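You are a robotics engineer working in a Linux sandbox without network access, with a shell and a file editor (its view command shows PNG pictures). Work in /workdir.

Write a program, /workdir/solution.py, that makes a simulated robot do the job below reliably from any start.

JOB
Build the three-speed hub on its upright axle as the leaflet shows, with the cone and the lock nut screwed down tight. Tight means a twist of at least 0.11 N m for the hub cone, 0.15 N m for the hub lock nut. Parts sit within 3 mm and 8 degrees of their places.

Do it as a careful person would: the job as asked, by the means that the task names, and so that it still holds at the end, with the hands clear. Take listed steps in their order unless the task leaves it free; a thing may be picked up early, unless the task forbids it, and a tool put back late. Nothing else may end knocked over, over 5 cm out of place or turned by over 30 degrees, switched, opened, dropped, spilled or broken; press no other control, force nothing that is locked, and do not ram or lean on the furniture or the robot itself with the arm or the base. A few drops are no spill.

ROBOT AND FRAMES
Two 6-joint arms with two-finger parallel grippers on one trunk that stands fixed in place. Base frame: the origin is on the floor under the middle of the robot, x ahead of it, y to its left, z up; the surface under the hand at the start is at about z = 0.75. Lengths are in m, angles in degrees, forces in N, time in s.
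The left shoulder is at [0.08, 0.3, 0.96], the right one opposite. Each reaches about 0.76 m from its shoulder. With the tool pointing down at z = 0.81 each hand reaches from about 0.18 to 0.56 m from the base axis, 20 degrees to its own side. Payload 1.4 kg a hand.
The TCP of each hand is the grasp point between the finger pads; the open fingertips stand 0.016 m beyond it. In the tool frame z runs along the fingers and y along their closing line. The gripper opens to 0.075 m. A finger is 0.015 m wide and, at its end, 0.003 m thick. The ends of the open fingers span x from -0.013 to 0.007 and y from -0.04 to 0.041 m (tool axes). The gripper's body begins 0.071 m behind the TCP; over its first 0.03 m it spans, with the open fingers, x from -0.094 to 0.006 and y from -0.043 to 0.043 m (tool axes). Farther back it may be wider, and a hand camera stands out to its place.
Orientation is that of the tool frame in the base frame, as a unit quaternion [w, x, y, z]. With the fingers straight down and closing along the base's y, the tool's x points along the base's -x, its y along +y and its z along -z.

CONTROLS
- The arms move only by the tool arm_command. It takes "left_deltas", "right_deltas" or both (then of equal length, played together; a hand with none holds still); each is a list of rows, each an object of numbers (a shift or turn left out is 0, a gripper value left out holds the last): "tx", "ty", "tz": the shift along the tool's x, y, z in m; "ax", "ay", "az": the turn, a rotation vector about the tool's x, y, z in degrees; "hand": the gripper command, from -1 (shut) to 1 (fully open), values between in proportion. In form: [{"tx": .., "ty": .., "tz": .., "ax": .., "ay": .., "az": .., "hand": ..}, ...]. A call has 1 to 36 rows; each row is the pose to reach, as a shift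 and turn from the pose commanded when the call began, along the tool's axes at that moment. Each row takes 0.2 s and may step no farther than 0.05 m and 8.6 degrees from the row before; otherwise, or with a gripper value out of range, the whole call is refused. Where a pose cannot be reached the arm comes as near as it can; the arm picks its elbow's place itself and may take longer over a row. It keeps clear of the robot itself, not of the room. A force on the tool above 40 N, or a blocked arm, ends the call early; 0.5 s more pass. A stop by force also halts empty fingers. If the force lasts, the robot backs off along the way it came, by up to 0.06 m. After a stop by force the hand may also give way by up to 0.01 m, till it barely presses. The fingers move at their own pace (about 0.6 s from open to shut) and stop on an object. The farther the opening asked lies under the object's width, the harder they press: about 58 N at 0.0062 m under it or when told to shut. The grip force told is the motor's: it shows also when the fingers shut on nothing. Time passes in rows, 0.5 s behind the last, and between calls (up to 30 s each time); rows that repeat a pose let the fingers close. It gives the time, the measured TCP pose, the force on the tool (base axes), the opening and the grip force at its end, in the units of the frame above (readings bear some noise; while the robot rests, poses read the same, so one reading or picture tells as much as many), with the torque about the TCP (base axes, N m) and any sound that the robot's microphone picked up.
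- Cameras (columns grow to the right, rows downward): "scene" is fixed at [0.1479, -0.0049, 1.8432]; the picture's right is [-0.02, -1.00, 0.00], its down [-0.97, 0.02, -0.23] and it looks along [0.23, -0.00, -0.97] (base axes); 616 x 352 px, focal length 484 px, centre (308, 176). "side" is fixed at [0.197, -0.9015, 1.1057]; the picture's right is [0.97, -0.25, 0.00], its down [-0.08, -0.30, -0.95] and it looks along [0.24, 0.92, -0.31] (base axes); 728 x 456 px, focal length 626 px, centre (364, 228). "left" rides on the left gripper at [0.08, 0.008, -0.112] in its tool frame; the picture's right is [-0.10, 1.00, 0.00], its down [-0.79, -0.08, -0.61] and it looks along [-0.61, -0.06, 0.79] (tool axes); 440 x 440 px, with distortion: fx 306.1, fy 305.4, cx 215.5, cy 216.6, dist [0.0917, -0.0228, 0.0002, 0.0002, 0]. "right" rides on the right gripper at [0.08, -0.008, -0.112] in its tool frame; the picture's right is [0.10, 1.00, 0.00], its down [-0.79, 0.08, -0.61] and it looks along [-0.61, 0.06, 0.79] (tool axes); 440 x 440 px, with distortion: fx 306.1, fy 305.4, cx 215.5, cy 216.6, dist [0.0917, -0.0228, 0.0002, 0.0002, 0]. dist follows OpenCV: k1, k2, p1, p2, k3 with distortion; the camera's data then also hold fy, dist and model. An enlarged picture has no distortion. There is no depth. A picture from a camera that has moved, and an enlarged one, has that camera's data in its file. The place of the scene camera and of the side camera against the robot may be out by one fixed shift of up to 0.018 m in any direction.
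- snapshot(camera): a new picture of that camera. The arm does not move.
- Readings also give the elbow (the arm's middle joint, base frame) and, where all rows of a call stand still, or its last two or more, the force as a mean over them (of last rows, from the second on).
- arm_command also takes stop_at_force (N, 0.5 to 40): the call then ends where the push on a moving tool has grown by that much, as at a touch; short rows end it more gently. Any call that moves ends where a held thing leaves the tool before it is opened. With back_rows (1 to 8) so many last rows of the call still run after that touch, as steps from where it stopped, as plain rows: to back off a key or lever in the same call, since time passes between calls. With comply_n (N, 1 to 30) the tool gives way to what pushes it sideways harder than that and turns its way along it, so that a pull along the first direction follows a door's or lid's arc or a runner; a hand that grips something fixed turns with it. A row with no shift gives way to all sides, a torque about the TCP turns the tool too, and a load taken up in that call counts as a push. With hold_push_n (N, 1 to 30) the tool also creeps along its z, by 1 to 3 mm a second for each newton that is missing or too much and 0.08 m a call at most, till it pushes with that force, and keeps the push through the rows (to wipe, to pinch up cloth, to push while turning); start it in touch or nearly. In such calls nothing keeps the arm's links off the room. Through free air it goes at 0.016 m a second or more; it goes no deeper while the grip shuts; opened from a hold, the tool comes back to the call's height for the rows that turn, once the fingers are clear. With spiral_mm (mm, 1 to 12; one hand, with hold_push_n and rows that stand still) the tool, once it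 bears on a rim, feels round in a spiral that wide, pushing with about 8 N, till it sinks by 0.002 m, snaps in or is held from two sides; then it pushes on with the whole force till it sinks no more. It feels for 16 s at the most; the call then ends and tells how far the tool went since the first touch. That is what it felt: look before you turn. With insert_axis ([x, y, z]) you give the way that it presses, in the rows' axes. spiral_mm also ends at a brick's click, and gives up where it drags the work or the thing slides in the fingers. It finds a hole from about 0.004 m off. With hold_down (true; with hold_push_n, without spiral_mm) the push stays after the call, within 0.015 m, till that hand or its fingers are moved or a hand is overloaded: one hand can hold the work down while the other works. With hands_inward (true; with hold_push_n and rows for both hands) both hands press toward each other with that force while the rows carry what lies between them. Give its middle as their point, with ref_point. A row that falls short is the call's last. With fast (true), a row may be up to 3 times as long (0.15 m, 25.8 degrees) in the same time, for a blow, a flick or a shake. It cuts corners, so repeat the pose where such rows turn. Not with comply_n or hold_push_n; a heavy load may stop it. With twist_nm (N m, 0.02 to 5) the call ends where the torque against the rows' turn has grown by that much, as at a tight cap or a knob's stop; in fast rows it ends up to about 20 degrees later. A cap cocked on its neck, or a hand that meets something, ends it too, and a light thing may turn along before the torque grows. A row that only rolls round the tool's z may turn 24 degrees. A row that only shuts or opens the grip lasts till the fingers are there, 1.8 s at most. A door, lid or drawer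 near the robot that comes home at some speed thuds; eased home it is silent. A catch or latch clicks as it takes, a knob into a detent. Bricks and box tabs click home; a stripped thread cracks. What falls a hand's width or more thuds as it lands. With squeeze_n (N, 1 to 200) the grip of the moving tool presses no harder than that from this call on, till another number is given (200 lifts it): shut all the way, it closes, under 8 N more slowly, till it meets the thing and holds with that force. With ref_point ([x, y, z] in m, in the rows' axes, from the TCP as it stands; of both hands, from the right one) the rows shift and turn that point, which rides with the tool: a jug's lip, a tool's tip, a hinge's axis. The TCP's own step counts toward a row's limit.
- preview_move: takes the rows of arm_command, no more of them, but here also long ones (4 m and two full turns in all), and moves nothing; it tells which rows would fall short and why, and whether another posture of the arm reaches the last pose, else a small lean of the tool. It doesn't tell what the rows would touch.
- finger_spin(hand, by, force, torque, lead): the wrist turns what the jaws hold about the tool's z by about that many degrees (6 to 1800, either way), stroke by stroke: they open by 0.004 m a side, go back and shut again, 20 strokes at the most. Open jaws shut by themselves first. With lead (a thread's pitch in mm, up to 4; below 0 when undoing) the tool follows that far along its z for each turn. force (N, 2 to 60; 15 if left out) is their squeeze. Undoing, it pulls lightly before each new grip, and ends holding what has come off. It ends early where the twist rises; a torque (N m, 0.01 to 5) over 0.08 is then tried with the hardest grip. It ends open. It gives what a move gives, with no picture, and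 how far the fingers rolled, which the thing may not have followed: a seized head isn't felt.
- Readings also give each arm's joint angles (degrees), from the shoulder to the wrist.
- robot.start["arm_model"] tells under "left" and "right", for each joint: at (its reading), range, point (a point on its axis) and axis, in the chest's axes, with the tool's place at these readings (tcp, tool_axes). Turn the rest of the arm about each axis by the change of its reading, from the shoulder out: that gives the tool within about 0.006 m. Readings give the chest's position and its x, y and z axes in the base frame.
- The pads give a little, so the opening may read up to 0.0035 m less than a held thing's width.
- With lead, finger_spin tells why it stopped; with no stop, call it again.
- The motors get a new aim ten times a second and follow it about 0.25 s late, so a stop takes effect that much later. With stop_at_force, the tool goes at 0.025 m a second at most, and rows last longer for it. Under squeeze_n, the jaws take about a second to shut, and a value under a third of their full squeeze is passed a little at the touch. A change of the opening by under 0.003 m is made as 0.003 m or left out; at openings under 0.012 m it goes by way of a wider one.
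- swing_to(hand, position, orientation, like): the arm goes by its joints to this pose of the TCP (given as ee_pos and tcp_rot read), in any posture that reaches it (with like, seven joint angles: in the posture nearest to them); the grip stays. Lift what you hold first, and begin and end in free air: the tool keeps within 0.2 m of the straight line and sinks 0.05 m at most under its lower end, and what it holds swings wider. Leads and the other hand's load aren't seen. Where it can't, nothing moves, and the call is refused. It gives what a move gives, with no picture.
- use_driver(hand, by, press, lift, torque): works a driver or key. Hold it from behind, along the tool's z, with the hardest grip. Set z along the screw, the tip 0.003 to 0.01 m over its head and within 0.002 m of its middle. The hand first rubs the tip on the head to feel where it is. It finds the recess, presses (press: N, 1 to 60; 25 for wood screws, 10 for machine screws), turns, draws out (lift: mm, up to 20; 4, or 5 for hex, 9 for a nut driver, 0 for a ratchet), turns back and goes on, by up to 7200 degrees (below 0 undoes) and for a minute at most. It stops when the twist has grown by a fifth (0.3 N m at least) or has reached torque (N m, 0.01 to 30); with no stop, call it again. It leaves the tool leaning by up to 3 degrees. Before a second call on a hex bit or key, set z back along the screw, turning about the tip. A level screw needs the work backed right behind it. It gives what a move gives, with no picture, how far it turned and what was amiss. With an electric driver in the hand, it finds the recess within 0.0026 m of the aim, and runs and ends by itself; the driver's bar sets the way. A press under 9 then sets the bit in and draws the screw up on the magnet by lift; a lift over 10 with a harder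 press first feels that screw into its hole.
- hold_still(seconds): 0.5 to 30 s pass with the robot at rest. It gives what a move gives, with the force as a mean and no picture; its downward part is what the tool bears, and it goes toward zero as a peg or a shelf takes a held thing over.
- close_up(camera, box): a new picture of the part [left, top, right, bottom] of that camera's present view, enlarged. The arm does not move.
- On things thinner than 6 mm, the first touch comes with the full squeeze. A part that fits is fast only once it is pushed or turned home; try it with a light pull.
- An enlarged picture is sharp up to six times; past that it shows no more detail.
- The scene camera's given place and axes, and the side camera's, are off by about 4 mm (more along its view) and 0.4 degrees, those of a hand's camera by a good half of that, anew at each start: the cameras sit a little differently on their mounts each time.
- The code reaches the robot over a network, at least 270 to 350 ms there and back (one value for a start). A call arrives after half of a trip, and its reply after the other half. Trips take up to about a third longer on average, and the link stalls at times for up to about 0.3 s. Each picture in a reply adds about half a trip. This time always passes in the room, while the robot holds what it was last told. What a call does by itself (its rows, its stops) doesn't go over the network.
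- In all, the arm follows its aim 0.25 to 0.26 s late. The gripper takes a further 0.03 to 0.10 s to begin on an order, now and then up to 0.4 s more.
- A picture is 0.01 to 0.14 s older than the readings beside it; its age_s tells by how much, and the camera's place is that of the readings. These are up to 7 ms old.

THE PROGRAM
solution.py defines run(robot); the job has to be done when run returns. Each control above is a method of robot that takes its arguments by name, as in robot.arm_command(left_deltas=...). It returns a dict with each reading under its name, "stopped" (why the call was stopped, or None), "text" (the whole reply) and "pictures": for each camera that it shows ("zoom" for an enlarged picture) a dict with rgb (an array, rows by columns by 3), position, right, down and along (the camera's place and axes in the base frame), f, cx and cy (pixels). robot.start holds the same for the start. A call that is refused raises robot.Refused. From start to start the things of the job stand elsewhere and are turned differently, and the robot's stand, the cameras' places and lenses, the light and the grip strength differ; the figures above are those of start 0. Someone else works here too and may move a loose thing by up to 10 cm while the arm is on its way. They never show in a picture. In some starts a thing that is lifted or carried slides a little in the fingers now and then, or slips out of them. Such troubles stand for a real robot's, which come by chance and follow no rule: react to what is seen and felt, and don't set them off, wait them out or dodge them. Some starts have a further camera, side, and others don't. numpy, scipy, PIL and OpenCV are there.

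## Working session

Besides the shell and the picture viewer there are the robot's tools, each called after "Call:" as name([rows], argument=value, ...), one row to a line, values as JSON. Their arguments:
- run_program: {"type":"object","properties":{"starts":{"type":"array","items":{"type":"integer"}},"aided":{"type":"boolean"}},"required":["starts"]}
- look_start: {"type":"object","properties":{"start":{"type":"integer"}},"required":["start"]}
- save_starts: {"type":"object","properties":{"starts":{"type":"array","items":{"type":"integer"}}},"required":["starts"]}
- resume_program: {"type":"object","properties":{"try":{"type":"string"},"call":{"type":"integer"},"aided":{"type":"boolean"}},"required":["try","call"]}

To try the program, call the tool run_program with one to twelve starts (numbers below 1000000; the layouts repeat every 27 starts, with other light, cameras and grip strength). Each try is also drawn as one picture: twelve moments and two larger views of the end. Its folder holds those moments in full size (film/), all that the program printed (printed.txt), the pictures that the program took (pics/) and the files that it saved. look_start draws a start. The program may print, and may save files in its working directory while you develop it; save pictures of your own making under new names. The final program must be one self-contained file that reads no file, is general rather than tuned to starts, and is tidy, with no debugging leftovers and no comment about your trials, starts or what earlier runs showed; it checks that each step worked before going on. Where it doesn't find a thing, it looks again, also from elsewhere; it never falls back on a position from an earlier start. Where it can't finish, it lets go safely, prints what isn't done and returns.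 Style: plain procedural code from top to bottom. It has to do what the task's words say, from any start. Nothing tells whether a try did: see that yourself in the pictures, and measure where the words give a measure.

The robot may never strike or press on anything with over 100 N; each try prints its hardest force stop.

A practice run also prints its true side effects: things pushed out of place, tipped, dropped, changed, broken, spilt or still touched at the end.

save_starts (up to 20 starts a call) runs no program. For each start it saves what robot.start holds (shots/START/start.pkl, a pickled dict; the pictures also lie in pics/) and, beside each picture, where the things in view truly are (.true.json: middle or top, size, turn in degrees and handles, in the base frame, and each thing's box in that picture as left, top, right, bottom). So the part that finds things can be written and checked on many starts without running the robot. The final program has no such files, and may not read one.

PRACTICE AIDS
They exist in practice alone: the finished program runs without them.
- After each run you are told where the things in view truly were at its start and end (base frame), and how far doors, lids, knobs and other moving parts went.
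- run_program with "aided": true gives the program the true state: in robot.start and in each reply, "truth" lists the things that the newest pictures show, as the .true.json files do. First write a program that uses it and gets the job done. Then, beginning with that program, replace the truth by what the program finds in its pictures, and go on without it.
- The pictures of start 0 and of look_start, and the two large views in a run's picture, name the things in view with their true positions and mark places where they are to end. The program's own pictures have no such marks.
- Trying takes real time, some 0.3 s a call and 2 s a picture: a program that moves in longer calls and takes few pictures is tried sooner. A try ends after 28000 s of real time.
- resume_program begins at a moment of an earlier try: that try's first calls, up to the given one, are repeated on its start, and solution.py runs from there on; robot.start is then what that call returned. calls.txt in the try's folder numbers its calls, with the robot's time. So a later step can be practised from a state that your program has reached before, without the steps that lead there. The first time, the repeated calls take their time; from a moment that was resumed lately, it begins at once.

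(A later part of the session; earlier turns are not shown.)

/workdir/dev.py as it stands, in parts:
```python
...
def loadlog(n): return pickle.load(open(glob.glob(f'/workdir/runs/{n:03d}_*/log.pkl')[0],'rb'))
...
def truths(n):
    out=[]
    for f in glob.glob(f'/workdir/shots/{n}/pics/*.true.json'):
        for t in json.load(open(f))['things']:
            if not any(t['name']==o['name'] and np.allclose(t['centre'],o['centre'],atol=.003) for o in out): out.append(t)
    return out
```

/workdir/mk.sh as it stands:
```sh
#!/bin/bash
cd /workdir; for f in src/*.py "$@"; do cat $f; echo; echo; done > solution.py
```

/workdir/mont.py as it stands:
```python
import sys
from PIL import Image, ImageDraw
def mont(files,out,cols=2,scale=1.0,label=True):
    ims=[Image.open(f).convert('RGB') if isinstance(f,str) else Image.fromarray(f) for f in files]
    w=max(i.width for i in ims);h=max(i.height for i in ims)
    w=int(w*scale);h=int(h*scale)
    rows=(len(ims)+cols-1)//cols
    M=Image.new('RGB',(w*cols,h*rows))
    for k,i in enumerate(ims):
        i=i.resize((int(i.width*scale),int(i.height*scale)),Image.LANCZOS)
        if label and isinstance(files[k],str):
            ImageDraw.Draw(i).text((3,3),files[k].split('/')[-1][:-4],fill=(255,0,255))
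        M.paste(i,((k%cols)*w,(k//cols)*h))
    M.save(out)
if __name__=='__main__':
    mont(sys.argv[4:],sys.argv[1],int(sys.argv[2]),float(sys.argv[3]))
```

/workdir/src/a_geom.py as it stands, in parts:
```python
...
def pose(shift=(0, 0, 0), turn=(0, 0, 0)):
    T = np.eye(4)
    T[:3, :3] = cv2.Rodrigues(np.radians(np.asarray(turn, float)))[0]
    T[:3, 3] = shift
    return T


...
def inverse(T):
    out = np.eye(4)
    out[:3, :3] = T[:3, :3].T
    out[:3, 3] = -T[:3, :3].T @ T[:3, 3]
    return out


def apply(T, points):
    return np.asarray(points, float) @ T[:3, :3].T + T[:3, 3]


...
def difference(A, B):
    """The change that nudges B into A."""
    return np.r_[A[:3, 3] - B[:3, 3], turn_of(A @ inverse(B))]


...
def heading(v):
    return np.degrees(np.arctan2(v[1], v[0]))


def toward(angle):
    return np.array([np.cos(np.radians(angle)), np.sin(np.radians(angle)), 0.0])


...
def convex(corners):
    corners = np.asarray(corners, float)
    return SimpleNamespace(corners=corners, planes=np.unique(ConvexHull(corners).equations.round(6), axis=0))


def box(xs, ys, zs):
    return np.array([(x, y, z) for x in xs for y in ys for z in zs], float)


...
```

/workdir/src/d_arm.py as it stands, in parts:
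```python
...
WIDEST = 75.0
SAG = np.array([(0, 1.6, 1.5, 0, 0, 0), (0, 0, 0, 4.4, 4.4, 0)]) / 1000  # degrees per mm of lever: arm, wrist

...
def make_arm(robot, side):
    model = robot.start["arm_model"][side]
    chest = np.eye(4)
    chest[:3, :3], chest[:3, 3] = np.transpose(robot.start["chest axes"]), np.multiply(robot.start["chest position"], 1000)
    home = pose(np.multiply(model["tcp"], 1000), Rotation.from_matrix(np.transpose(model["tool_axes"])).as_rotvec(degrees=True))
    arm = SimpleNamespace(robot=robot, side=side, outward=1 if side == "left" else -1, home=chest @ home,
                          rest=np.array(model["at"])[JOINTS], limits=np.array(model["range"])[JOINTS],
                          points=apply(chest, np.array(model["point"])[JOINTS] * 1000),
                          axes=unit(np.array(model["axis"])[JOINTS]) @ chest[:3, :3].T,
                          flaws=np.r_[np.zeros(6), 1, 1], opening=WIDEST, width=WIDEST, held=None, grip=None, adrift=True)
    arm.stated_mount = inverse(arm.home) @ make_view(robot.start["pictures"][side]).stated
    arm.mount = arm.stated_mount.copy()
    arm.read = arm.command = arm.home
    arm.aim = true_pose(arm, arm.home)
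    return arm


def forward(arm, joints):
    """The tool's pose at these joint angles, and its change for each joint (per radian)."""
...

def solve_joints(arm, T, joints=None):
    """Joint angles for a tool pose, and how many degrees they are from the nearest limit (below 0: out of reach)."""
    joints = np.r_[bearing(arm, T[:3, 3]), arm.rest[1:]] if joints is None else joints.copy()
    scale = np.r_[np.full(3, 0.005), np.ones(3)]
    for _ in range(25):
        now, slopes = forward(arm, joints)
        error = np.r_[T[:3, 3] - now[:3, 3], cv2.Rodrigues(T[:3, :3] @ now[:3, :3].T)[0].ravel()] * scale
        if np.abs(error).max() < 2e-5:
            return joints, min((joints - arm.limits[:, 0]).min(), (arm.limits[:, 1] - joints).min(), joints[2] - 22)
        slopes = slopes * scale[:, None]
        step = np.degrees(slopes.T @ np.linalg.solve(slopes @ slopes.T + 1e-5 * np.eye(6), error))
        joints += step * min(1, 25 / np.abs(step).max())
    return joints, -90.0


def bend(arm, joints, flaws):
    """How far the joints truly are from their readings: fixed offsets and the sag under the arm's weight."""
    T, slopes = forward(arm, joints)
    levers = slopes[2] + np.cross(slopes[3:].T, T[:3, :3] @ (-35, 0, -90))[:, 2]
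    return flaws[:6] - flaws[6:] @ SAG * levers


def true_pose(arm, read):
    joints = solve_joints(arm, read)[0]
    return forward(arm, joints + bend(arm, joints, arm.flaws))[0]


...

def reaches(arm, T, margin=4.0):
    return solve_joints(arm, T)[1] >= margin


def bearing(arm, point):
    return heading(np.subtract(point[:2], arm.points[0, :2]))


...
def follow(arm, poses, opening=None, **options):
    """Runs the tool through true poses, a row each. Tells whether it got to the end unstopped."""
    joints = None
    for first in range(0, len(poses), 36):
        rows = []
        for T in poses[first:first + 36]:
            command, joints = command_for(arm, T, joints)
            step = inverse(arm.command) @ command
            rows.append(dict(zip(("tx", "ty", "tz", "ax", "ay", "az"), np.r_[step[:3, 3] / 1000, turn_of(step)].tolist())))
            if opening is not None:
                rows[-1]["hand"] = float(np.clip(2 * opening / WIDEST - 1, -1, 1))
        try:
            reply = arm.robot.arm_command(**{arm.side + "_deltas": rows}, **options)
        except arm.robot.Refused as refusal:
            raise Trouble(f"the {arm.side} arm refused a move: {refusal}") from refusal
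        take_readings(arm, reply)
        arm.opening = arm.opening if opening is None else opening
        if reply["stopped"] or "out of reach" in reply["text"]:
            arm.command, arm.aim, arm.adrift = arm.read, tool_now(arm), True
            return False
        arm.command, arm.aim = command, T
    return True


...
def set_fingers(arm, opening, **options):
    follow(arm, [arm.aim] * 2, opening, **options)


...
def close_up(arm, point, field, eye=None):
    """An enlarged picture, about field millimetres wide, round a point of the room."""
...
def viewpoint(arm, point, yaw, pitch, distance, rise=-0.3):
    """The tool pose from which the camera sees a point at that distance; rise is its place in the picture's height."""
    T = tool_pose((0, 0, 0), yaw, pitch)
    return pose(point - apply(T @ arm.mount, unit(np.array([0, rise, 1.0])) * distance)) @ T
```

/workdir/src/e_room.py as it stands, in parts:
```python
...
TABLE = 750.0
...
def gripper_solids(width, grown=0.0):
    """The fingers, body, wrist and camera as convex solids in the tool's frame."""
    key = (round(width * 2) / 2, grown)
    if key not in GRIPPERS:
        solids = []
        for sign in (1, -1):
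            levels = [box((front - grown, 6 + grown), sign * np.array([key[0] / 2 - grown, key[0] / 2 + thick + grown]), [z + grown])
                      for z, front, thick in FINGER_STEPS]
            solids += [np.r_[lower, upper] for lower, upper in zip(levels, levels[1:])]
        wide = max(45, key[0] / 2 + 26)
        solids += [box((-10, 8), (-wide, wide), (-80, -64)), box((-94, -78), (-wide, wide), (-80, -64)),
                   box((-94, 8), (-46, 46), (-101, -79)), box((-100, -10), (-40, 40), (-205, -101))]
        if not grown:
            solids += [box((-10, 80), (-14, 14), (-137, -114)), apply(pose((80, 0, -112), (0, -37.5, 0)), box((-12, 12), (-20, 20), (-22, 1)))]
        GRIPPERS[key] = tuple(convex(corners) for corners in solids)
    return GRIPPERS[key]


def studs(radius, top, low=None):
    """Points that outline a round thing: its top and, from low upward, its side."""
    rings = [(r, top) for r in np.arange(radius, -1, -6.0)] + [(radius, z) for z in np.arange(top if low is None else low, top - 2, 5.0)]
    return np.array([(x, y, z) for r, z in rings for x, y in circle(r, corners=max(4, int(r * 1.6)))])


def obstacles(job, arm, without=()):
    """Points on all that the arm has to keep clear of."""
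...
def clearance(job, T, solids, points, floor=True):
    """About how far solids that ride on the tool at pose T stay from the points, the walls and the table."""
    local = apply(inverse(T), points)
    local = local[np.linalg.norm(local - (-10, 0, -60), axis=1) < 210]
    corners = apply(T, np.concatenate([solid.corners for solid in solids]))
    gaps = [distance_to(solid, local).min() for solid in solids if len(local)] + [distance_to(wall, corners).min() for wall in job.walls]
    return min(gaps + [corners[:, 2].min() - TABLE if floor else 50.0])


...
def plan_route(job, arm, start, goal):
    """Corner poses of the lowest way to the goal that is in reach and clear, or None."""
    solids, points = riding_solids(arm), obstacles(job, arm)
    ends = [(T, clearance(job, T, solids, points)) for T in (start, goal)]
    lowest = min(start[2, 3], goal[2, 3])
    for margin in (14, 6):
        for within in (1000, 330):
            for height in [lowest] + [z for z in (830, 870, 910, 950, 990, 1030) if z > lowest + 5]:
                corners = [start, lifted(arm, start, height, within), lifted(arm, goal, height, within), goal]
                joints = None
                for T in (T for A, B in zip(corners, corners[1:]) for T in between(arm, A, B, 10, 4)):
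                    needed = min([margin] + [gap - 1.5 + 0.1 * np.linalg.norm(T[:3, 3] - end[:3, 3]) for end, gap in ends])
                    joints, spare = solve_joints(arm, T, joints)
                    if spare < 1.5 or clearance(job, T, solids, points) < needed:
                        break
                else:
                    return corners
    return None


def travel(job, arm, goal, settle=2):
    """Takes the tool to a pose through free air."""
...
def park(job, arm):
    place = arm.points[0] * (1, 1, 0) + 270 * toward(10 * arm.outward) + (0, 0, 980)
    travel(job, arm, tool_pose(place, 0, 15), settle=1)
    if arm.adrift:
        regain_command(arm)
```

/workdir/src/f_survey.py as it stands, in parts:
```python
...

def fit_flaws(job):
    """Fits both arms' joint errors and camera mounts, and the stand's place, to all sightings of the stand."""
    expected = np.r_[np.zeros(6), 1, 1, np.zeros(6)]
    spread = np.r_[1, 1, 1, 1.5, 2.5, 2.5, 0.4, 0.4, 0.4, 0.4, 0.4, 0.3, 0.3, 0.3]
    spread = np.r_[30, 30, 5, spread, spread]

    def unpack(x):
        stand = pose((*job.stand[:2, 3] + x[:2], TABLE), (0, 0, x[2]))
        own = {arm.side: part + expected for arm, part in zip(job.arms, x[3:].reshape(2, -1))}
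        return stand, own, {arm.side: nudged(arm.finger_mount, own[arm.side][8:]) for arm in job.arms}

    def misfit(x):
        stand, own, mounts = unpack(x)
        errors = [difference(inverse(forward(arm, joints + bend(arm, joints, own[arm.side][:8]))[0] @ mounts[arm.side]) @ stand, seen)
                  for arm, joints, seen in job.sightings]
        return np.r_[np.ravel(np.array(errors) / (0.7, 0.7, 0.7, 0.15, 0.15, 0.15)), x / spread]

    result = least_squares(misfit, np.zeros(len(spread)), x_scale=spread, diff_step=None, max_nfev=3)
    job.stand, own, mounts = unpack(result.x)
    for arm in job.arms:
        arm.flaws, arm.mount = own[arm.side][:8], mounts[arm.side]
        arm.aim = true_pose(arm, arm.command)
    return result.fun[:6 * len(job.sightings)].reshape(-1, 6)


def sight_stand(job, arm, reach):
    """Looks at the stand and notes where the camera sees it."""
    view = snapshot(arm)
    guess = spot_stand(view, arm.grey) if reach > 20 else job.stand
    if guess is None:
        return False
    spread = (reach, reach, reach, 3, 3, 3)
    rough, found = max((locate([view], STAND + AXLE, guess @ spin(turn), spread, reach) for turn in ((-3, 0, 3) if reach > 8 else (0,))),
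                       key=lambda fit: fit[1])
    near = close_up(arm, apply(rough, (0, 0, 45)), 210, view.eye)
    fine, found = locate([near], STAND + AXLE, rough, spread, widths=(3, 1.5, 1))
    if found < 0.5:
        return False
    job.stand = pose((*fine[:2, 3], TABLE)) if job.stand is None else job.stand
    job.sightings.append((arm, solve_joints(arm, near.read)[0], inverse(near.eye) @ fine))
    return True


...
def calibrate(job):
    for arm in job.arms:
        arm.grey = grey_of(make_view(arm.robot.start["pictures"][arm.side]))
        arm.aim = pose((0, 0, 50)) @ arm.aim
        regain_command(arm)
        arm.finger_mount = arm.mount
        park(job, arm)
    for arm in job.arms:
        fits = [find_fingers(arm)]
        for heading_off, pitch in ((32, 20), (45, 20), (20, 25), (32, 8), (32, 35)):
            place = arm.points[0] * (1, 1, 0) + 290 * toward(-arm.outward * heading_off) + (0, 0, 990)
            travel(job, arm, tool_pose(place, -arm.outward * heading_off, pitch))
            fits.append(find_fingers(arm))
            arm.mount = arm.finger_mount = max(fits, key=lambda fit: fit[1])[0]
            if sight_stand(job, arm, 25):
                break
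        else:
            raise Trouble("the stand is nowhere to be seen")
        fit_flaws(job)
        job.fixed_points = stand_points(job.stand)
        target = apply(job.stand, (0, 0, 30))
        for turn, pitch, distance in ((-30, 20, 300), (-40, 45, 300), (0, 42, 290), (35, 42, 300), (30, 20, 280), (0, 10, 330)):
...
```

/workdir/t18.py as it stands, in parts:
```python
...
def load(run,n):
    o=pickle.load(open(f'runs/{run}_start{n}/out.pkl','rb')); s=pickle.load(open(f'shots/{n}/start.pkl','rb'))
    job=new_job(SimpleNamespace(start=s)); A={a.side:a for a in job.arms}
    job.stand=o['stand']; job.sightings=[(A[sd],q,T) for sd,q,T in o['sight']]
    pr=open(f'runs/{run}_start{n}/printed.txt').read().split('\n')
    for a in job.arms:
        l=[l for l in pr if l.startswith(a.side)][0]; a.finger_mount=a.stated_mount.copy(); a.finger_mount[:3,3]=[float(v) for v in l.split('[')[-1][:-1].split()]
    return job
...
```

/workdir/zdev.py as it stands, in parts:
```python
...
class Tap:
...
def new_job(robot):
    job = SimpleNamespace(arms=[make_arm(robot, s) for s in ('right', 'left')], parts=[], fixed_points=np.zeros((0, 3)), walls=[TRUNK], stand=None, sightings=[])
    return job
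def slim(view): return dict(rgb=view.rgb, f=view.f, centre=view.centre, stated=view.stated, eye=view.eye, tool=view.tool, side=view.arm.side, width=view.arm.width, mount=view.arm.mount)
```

View /workdir/tmp/a.png

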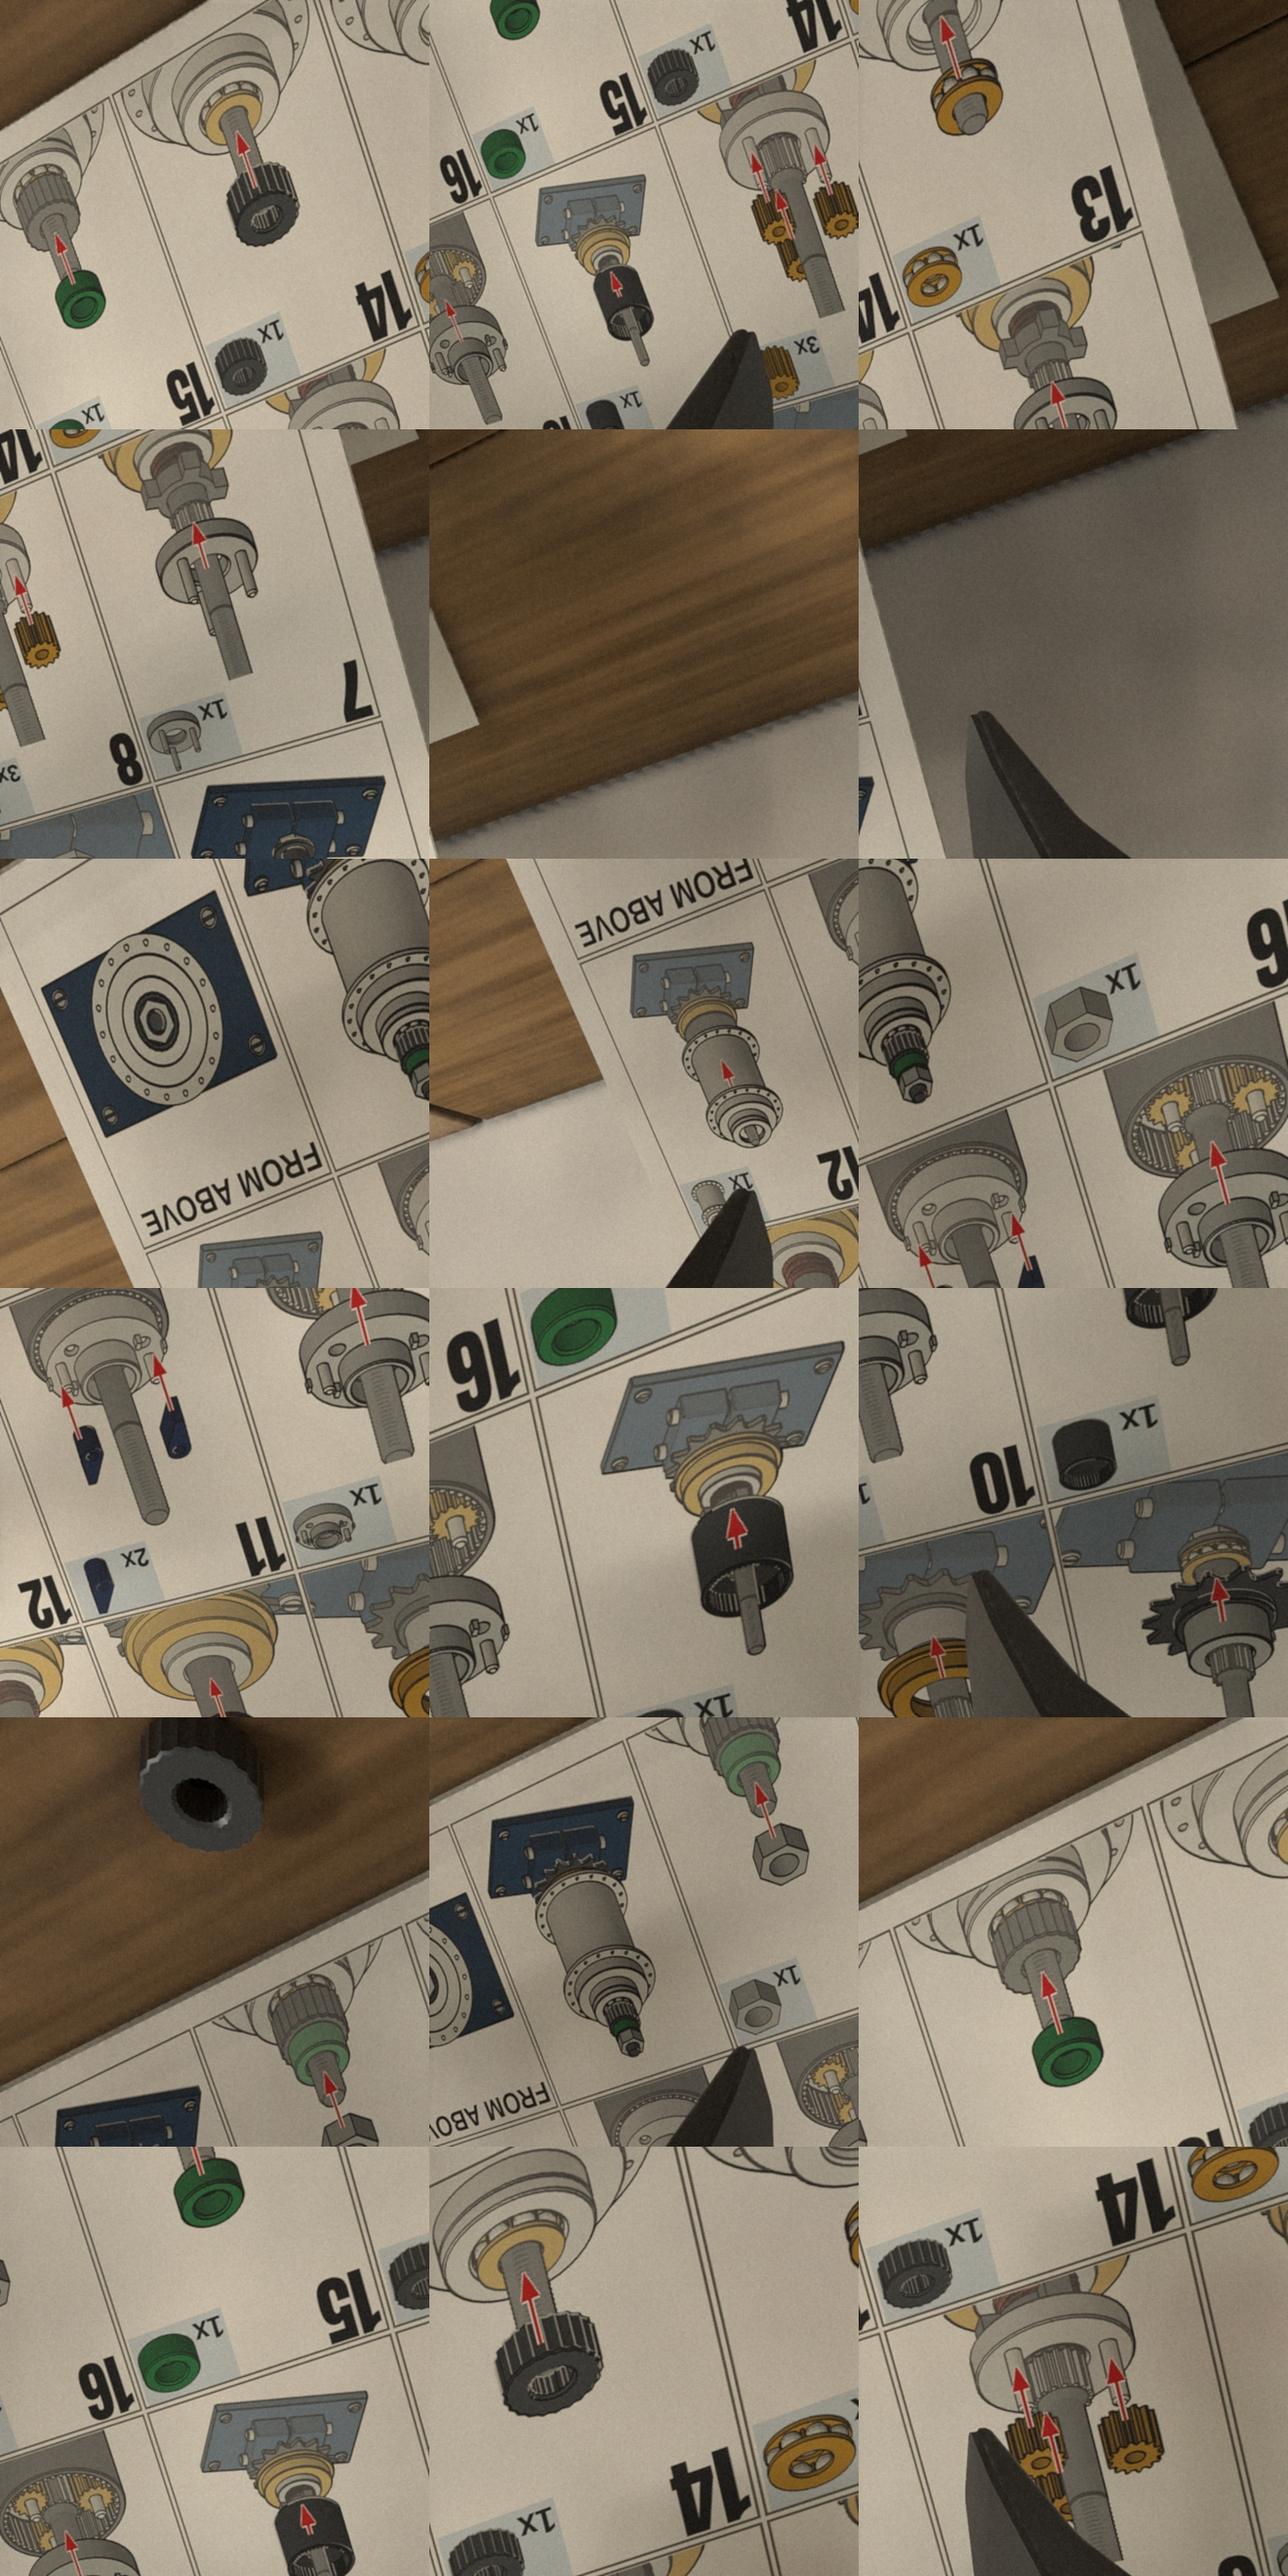

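```bash
cd /workdir && python -c "
import cv2,numpy as np
a=cv2.imread('tmp/leaf9.png')[::-1,::-1]; b=cv2.imread('tmp/leaf8.png')[::-1,::-1]
a=cv2.resize(a[170:440,190:440],None,fx=3.2,fy=3.2,interpolation=cv2.INTER_CUBIC)
b=cv2.resize(b[0:270,0:250],None,fx=3.2,fy=3.2,interpolation=cv2.INTER_CUBIC)
g=lambda x:(255*(x/255.)**0.7).astype(np.uint8)
cv2.imwrite('tmp/a.png',g(np.hstack([a,b])))"
```

```text
(no output)
```

View /workdir/tmp/a.png

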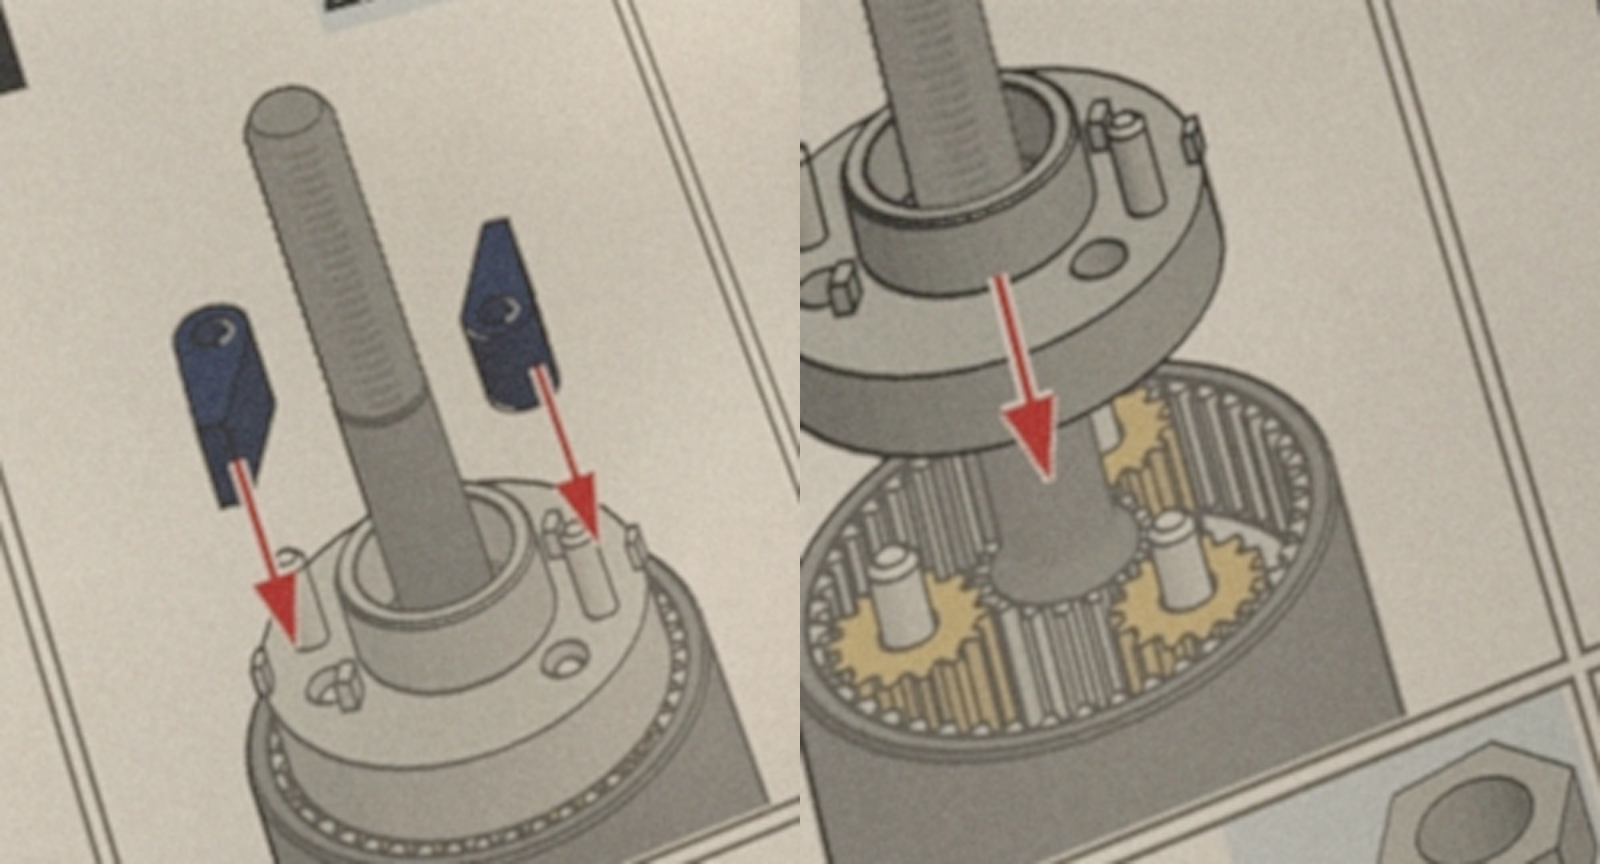

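```bash
cd /workdir && cat > t21.py <<'E'
from dev import *
ims=[]
for n in range(0,31):
    s=pickle.load(open(f'shots/{n}/start.pkl','rb')); p=s['pictures']['scene']
    if n%3==0 or n>26: print(n,np.round(p['position'],2),np.round(p['along'],2),round(p['f']),p['rgb'].shape,'dist' in p,'side' in s['pictures'])
    if n in (1,2,4,5,7,8,10,11,13): ims.append(p['rgb'])
mont(ims,'tmp/a.png',3,0.8)
for r in (3,4,5,6,7):
    try:
        D=loadlog(r); print(r,[(e['tag'],e['r']['pictures']['zoom']['rgb'].shape) for e in D['log'] if e['name']=='close_up' and e['r']['pictures']['zoom']['rgb'].shape[0]!=440][:20])
    except Exception as x: print(r,x)
E
python t21.py
```

```text
0 [ 0.15 -0.    1.84] [ 0.23 -0.   -0.97] 484 (352, 616, 3) False True
3 [ 0.04 -0.85  1.49] [ 0.34  0.72 -0.6 ] 409 (352, 616, 3) False True
6 [-0.04  0.02  1.85] [ 0.44  0.02 -0.9 ] 484 (352, 616, 3) False True
9 [ 0.73 -0.51  1.74] [-0.29  0.38 -0.88] 342 (352, 616, 3) False True
12 [-0.23  0.48  2.01] [ 0.42 -0.31 -0.85] 484 (352, 616, 3) False True
15 [0.03 0.   1.47] [ 0.49  0.01 -0.87] 284 (352, 616, 3) False True
18 [ 0.78 -0.59  1.45] [-0.31  0.72 -0.62] 376 (352, 616, 3) False True
21 [ 0.73 -0.39  1.66] [-0.31  0.48 -0.82] 399 (352, 616, 3) False True
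24 [ 0.78 -0.53  1.63] [-0.29  0.53 -0.8 ] 341 (352, 616, 3) False True
27 [ 0.14 -0.73  1.48] [ 0.26  0.7  -0.67] 369 (352, 616, 3) False True
28 [ 0.75 -0.8   1.87] [-0.24  0.59 -0.77] 480 (352, 616, 3) False True
29 [ 0.07 -0.82  1.25] [ 0.26  0.88 -0.4 ] 478 (352, 616, 3) False True
30 [ 0.39 -0.25  1.92] [-0.01  0.08 -1.  ] 341 (352, 616, 3) False True
3 list index out of range
4 []
5 []
6 []
7 [('grip', (456, 728, 3)), ('grip', (352, 616, 3)), ('grip', (456, 728, 3)), ('grip', (352, 616, 3)), ('grip', (456, 728, 3)), ('grip', (352, 616, 3)), ('grip', (456, 728, 3)), ('grip', (352, 616, 3))]
```

View /workdir/tmp/a.png

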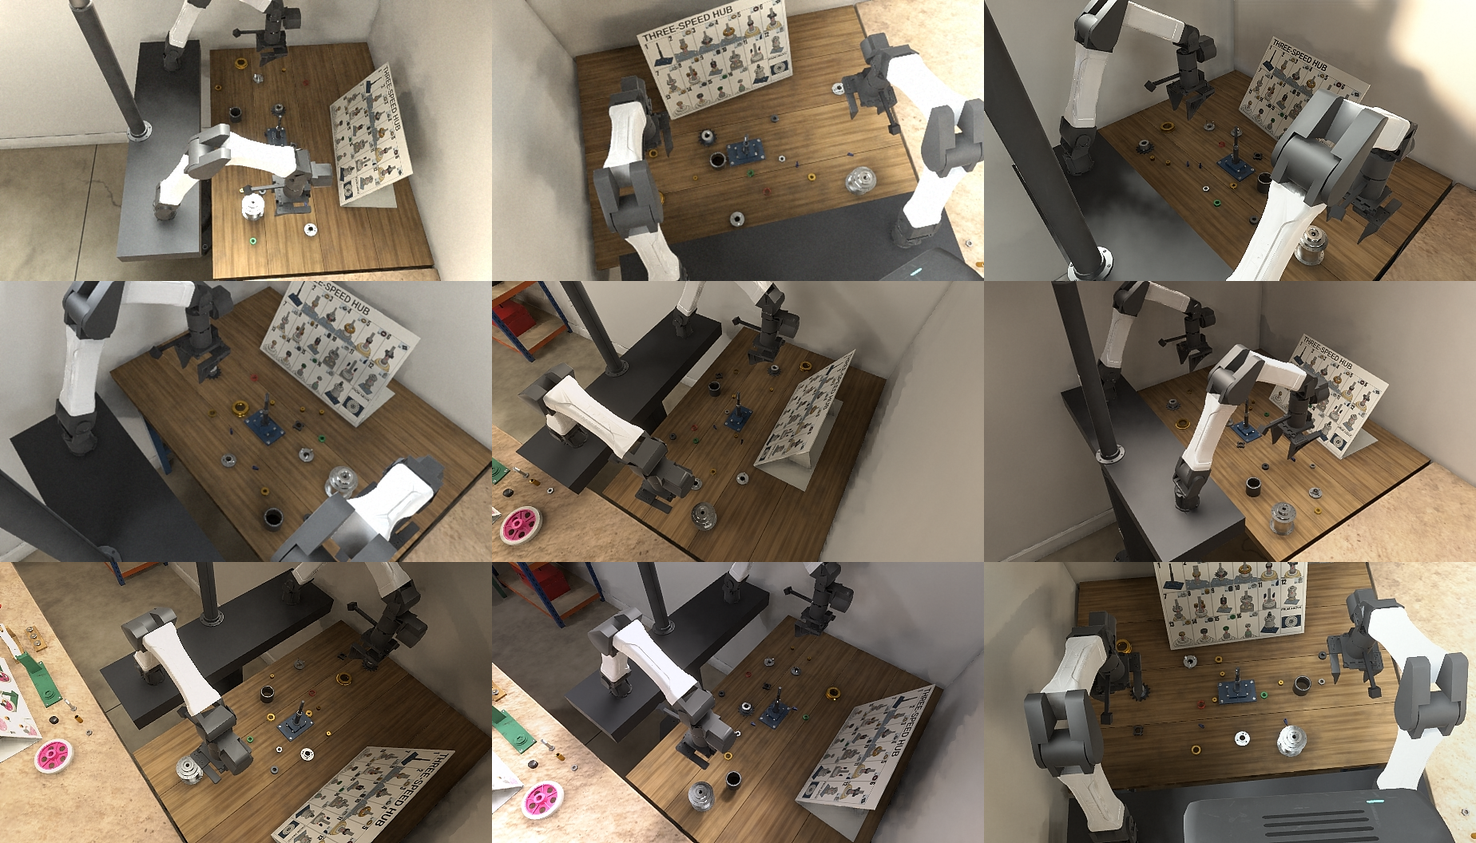

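```bash
cd /workdir && python - <<'E'
import re
p='src/d_arm.py'; s=open(p).read()
s=s.replace('''SAG = np.array''','''# An arm's flaws: six joint offsets, two sag factors, its base's shift and tilt, its hand's shift and turn.
USUAL_FLAWS = np.r_[np.zeros(6), 1, 1, np.zeros(5), 1.5, 0, 2.3, np.zeros(3)]
FLAW_SPREAD = np.r_[1, 1, 1, 1.5, 2.5, 2.5, 0.3, 0.3, 2.5, 2.5, 2.5, 0.8, 0.8, 1, 1, 1, 0.3, 0.3, 0.3]
SAG = np.array''')
s=s.replace("flaws=np.r_[np.zeros(6), 1, 1], opening","flaws=USUAL_FLAWS, opening")
s=s.replace("flaws[6:] @ SAG","flaws[6:8] @ SAG")
a=s.index("def true_pose"); b=s.index("def reaches")
s=s[:a]+'''def end_flaws(arm, flaws):
    return pose(arm.points[0] + flaws[8:11], (*flaws[11:13], 0)) @ pose(-arm.points[0]), pose(flaws[13:16], flaws[16:])


def flawed_pose(arm, joints, flaws):
    base, hand = end_flaws(arm, flaws)
    return base @ forward(arm, joints + bend(arm, joints, flaws))[0] @ hand


def true_pose(arm, read):
    return flawed_pose(arm, solve_joints(arm, read)[0], arm.flaws)


def command_for(arm, T, near=None):
    """The pose to command so that the tool truly gets to T, with its joint angles and their room to the limits."""
    base, hand = end_flaws(arm, arm.flaws)
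    joints, spare = solve_joints(arm, inverse(base) @ T @ inverse(hand), near)
    told = joints - bend(arm, joints - bend(arm, joints, arm.flaws), arm.flaws)
    return forward(arm, told)[0], joints, min(spare, room_left(arm, told))


'''+s[b:]
s=s.replace("return joints, min((joints - arm.limits[:, 0]).min(), (arm.limits[:, 1] - joints).min(), joints[2] - 22)","return joints, room_left(arm, joints)")
s=s.replace('''def solve_joints(''','''def room_left(arm, joints):
    """How many degrees the joints are from the nearest limit or from a straight elbow."""
    return min((joints - arm.limits[:, 0]).min(), (arm.limits[:, 1] - joints).min(), joints[2] - 22)


def solve_joints(''')
s=s.replace('and how many degrees they are from the nearest limit (below 0: out of reach).','and their room to the limits (below 0: out of reach).')
s=s.replace("def reaches(arm, T, margin=4.0):\n    return solve_joints(arm, T)[1] >= margin","def reaches(arm, T, margin=3.0):\n    return command_for(arm, T)[2] >= margin")
s=s.replace("command, joints = command_for(arm, T, joints)","command, joints, _ = command_for(arm, T, joints)")
open(p,'w').write(s)
p='src/e_room.py'; s=open(p).read()
s=s.replace("joints, spare = solve_joints(arm, T, joints)","_, joints, spare = command_for(arm, T, joints)").replace("spare < 1.5","spare < 0.5")
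s=s.replace("270 * toward(10 * arm.outward)","270 * toward(0)")
open(p,'w').write(s)
p='src/f_survey.py'; s=open(p).read()
a=s.index("def fit_flaws"); b=s.index("def sight_stand")
s=s[:a]+'''def fit_flaws(job):
    """Fits both arms' flaws and the stand's place to all sightings of the stand."""
    spread = np.r_[30, 30, 1, FLAW_SPREAD, FLAW_SPREAD]

    def unpack(x):
        return pose((*job.stand[:2, 3] + x[:2], TABLE), (0, 0, x[2])), dict(zip(("right", "left"), x[3:].reshape(2, -1) + USUAL_FLAWS))

    def misfit(x):
        stand, flaws = unpack(x)
        errors = [difference(inverse(flawed_pose(arm, joints, flaws[arm.side]) @ arm.mount) @ stand, seen)
                  for arm, joints, seen in job.sightings]
        return np.r_[np.ravel(np.array(errors) / (0.7, 0.7, 0.7, 0.15, 0.15, 0.15)), x / spread]

    result = least_squares(misfit, np.zeros(len(spread)), x_scale=spread, max_nfev=4)
    job.stand, flaws = unpack(result.x)
    for arm in job.arms:
        arm.flaws = flaws[arm.side]
        arm.aim = true_pose(arm, arm.command)
    return result.fun[:6 * len(job.sightings)].reshape(-1, 6)


'''+s[b:]
s=s.replace("        arm.finger_mount = arm.mount\n","").replace("arm.mount = arm.finger_mount = max","arm.mount = max")
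open(p,'w').write(s)
E
cat > t22.py <<'E'
from dev import *
exec(open('zdev.py').read())
s=pickle.load(open('shots/0/start.pkl','rb')); job=new_job(SimpleNamespace(start=s)); a=job.arms[1]
print(apply(inverse(a.home),a.points)); print(a.axes@a.home[:3,:3]); print(a.limits, a.points)
for t in truths(0): print({k:t[k] for k in t if k!='box'})
E
python t22.py
```

```text
[[ 338.32   -1.65  -35.85]
 [ 318.23   -1.41  -76.71]
 [ 197.91    0.29 -311.74]
 [ -44.03    0.33 -240.31]
 [ -83.47    0.11 -166.32]
 [ -43.99   -0.01 -131.01]]
[[ 0.   -0.01  1.  ]
 [ 0.    1.    0.01]
 [ 0.    1.    0.01]
 [ 0.    1.    0.01]
 [-1.    0.   -0.  ]
 [-0.    0.   -1.  ]]
[[-148.  173.]
 [ -88.  118.]
 [   2.  175.]
 [ -88.   88.]
 [   2.  178.]
 [-118.  118.]] [[  60.   300.   919.2]
 [  80.   299.9  960.1]
 [ 199.8  299.6 1195.4]
 [ 441.9  298.8 1124.5]
 [ 481.5  298.8 1050.6]
 [ 442.1  299.1 1015.2]]
{'name': 'large hub ball cage', 'centre': [0.436, -0.236, 0.753], 'size': [0.026, 0.026, 0.007], 'yaw': 66.0, 'tilt': 0, 'foot_top_z': [0.75, 0.757]}
{'name': 'sprocket driver', 'centre': [0.301, 0.285, 0.762], 'size': [0.06, 0.058, 0.025], 'yaw': -131.0, 'tilt': 0, 'foot_top_z': [0.75, 0.775]}
{'name': 'brass ball ring', 'centre': [0.556, 0.297, 0.756], 'size': [0.056, 0.056, 0.012], 'yaw': 57.0, 'tilt': 0, 'foot_top_z': [0.75, 0.762]}
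{'name': 'red clutch spring', 'centre': [0.268, 0.03, 0.754], 'size': [0.023, 0.022, 0.009], 'yaw': 122.0, 'tilt': 0, 'foot_top_z': [0.75, 0.759]}
{'name': 'sliding clutch', 'centre': [0.412, 0.287, 0.754], 'size': [0.034, 0.034, 0.008], 'yaw': 44.0, 'tilt': 0, 'foot_top_z': [0.75, 0.758]}
{'name': 'planet carrier', 'centre': [0.233, -0.069, 0.764], 'size': [0.041, 0.04, 0.027], 'yaw': 62.0, 'tilt': 0, 'foot_top_z': [0.75, 0.777]}
{'name': 'toothed gear ring', 'centre': [0.235, -0.295, 0.771], 'size': [0.049, 0.049, 0.042], 'yaw': -39.0, 'tilt': 0, 'foot_top_z': [0.75, 0.792]}
{'name': 'pawl plate', 'centre': [0.338, -0.043, 0.759], 'size': [0.041, 0.041, 0.017], 'yaw': -170.0, 'tilt': 0, 'foot_top_z': [0.75, 0.767]}
{'name': 'hub shell', 'centre': [0.467, -0.361, 0.792], 'size': [0.072, 0.072, 0.084], 'yaw': -130.0, 'tilt': 0, 'foot_top_z': [0.75, 0.834]}
{'name': 'small hub ball cage', 'centre': [0.38, -0.239, 0.753], 'size': [0.022, 0.022, 0.007], 'yaw': 103.0, 'tilt': 0, 'foot_top_z': [0.75, 0.757]}
{'name': 'green axle spacer', 'centre': [0.386, -0.397, 0.754], 'size': [0.02, 0.02, 0.008], 'yaw': 79.0, 'tilt': 0, 'foot_top_z': [0.75, 0.758]}
{'name': 'planet gear', 'centre': [0.323, 0.028, 0.756], 'size': [0.013, 0.012, 0.012], 'yaw': 55.0, 'tilt': 0, 'foot_top_z': [0.75, 0.762]}
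{'name': 'planet gear', 'centre': [0.461, -0.018, 0.756], 'size': [0.013, 0.012, 0.012], 'yaw': 50.0, 'tilt': 0, 'foot_top_z': [0.75, 0.762]}
{'name': 'planet gear', 'centre': [0.501, 0.117, 0.756], 'size': [0.013, 0.012, 0.012], 'yaw': 83.0, 'tilt': 0, 'foot_top_z': [0.75, 0.762]}
{'name': 'blue pawl', 'centre': [0.289, -0.393, 0.755], 'size': [0.008, 0.019, 0.009], 'yaw': 96.0, 'tilt': 0, 'foot_top_z': [0.75, 0.759]}
{'name': 'blue pawl', 'centre': [0.289, -0.09, 0.755], 'size': [0.008, 0.019, 0.009], 'yaw': 168.0, 'tilt': 0, 'foot_top_z': [0.75, 0.759]}
```

```bash
cd /workdir && python - <<'E'
p='src/e_room.py'; s=open(p).read()
s=s.replace("box((-100, -10), (-40, 40), (-205, -101))]","box((-100, -10), (-42, 42), (-275, -101))]")
s=s.replace("local[np.linalg.norm(local - (-10, 0, -60), axis=1) < 210]","local[np.linalg.norm(local - (-10, 0, -90), axis=1) < 240]")
open(p,'w').write(s)
E
cat > x2.py <<'E'
def run(robot):
    cv2.setNumThreads(1)
    robot=Tap(robot); job=new_job(robot); out=dict(views=[]); t0=time.time()
    try:
        T=pickle.load(open('/workdir/tmp/truth0.pkl','rb'))
        for t in T:
            k=SimpleNamespace(name=t['name'],radius=max(t['size'][:2])*500,height=t['size'][2]*1000); k.studs=studs(k.radius,k.height,0)
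            job.parts.append(SimpleNamespace(kind=k,pose=pose((t['centre'][0]*1000,t['centre'][1]*1000,750),(0,0,t['yaw']))))
        calibrate(job)
        job.walls.append(convex(box((0,1200),(job.stand[1,3]+480,1200),(0,2000))))
        r=fit_flaws(job)*(0.7,0.7,0.7,.15,.15,.15)
        print('t',robot.t,'n',len(r),'rms',r.std(0),'stand',job.stand[:2,3],round(heading(job.stand[:,0]),2))
        for a in job.arms: print(a.side,a.flaws,a.mount[:3,3])
        out['stand']=job.stand; out['grey']={a.side:a.grey for a in job.arms}
        for arm in job.arms:
            set_fingers(arm,40)
            for part in sorted(job.parts,key=lambda p:p.pose[1,3]):
                c=apply(part.pose,(0,0,part.kind.height/2))
                if c[1]*arm.outward<0: continue
                n=0
                for turn,pitch,rise in ((0,-5,-.5),(-35,18,-.25),(35,32,-.2),(-70,10,-.3),(70,10,-.3),(0,30,-.4),(0,42,-.3),(-80,25,-.3),(80,25,-.3)):
                    G=viewpoint(arm,c,bearing(arm,c)+turn,pitch,215+part.kind.height*.6,rise)
                    if n>=3+(part.kind.name in('pawl plate','toothed gear ring','planet carrier','hub shell')) or not reaches(arm,G) or clearance(job,G,gripper_solids(40),obstacles(job,arm))<15 or not plan_route(job,arm,arm.aim,G): continue
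                    travel(job,arm,G); n+=1
                    out['views'].append((part.kind.name,part.pose,slim(close_up(arm,c,np.hypot(2*part.kind.radius,part.kind.height)+14))))
            park(job,arm)
    except Exception: traceback.print_exc()
    pickle.dump(out,open('out.pkl','wb')); print('calls',robot.n,'wall',round(time.time()-t0),'in calls',round(robot.wall),'cpu',round(time.process_time()),len(out['views']))
E
python - <<'E'
exec(open('/workdir/dev.py').read())
T=truths(0); print(len(T))
import json
for f in glob.glob('/workdir/shots/0/pics/*.true.json'): print(f,[t['name'] for t in json.load(open(f))['things']][-3:])
E
grep -l -i "cone" runs/00*/*.txt runs/010_start0/* 2>/dev/null | head; ls runs/010_start0; grep -i -h "cone\|lock nut" runs/010_start0/*.txt | head
```

```text
16
/workdir/shots/0/pics/000_side.true.json ['planet gear', 'blue pawl', 'blue pawl']
/workdir/shots/0/pics/000_scene.true.json ['planet gear', 'blue pawl', 'blue pawl']
/workdir/shots/0/pics/000_right.true.json ['planet gear', 'blue pawl', 'blue pawl']
/workdir/shots/0/pics/000_left.true.json ['planet gear', 'blue pawl', 'blue pawl']
runs/005_start0/printed.txt
runs/006_start0/printed.txt
runs/010_start0/out.pkl
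calls.txt
film
film.png
out.pkl
pics
printed.txt
solution.py
```

```bash
cd /workdir && grep -i "cone\|nut" runs/005_start0/printed.txt runs/006_start0/printed.txt | head -8; grep -n -i "cone\|nut" e3.py e4.py | head -5
```

```text
runs/005_start0/printed.txt:nut 0 [ -6. -17.] None [-0.023 -0.036 -0.028]
runs/005_start0/printed.txt:nut 1 [-5. -7.] stopped in row 3 (right hand): the force on the tool passed its limit at 46 N (the readings are from after the stop); the commanded pose is now the measured one [ 0.008 -0.018 -0.019]
runs/005_start0/printed.txt:cone 0 [  6. -19.] None [-0.036 -0.248 -0.049]
runs/005_start0/printed.txt:cone 1 [  8. -22.] None [ 0.016 -0.224 -0.064]
runs/006_start0/printed.txt:nut 0 -6 [ 0.391 -0.126  0.937] [-12.  -1.] None [-0.  0.  0.]
runs/006_start0/printed.txt:nut 1 25 [ 0.263 -0.199  0.882] [-7.  1.] None [-0.001  0.001 -0.001]
runs/006_start0/printed.txt:cone 0 18 [ 0.508 -0.067  0.938] [0. 1.] None [-0.     0.001  0.004]
runs/006_start0/printed.txt:cone 1 25 [ 0.394 -0.136  0.934] [3. 1.] None [-0.     0.002 -0.001]
```

```bash
cd /workdir && grep -n -i "cone\|nut" runs/006_start0/solution.py | cut -c1-300 | head -5
```

```text
106:      nut=(0.36,-0.145,0.758),carrier=(0.233,-0.069,0.765),plate=(0.338,-0.043,0.76),cone=(0.545,-0.052,0.76),
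116:                if n in('plate','cone','nut','planet'): d=0.30
117:                if n=='cone' and k: d=0.38
```

```bash
cd /workdir && python - <<'E'
exec(open('/workdir/dev.py').read())
T=truths(0)+[dict(name='hub cone',centre=[.545,-.052,.755],size=[.025,.025,.011],yaw=0),dict(name='hub lock nut',centre=[.36,-.145,.754],size=[.02,.02,.008],yaw=0)]
pickle.dump(T,open('tmp/truth0.pkl','wb'))
E
python - <<'E'
p='/workdir/x2.py'; s=open(p).read()
s=s.replace("        for arm in job.arms:\n            set_f","        job.walls.append(convex(box((620,1200),(-130,330),(0,1020))))\n        for arm in job.arms:\n            set_f")
open(p,'w').write(s)
E
./mk.sh zdev.py x2.py
```

```text
(no output)
```

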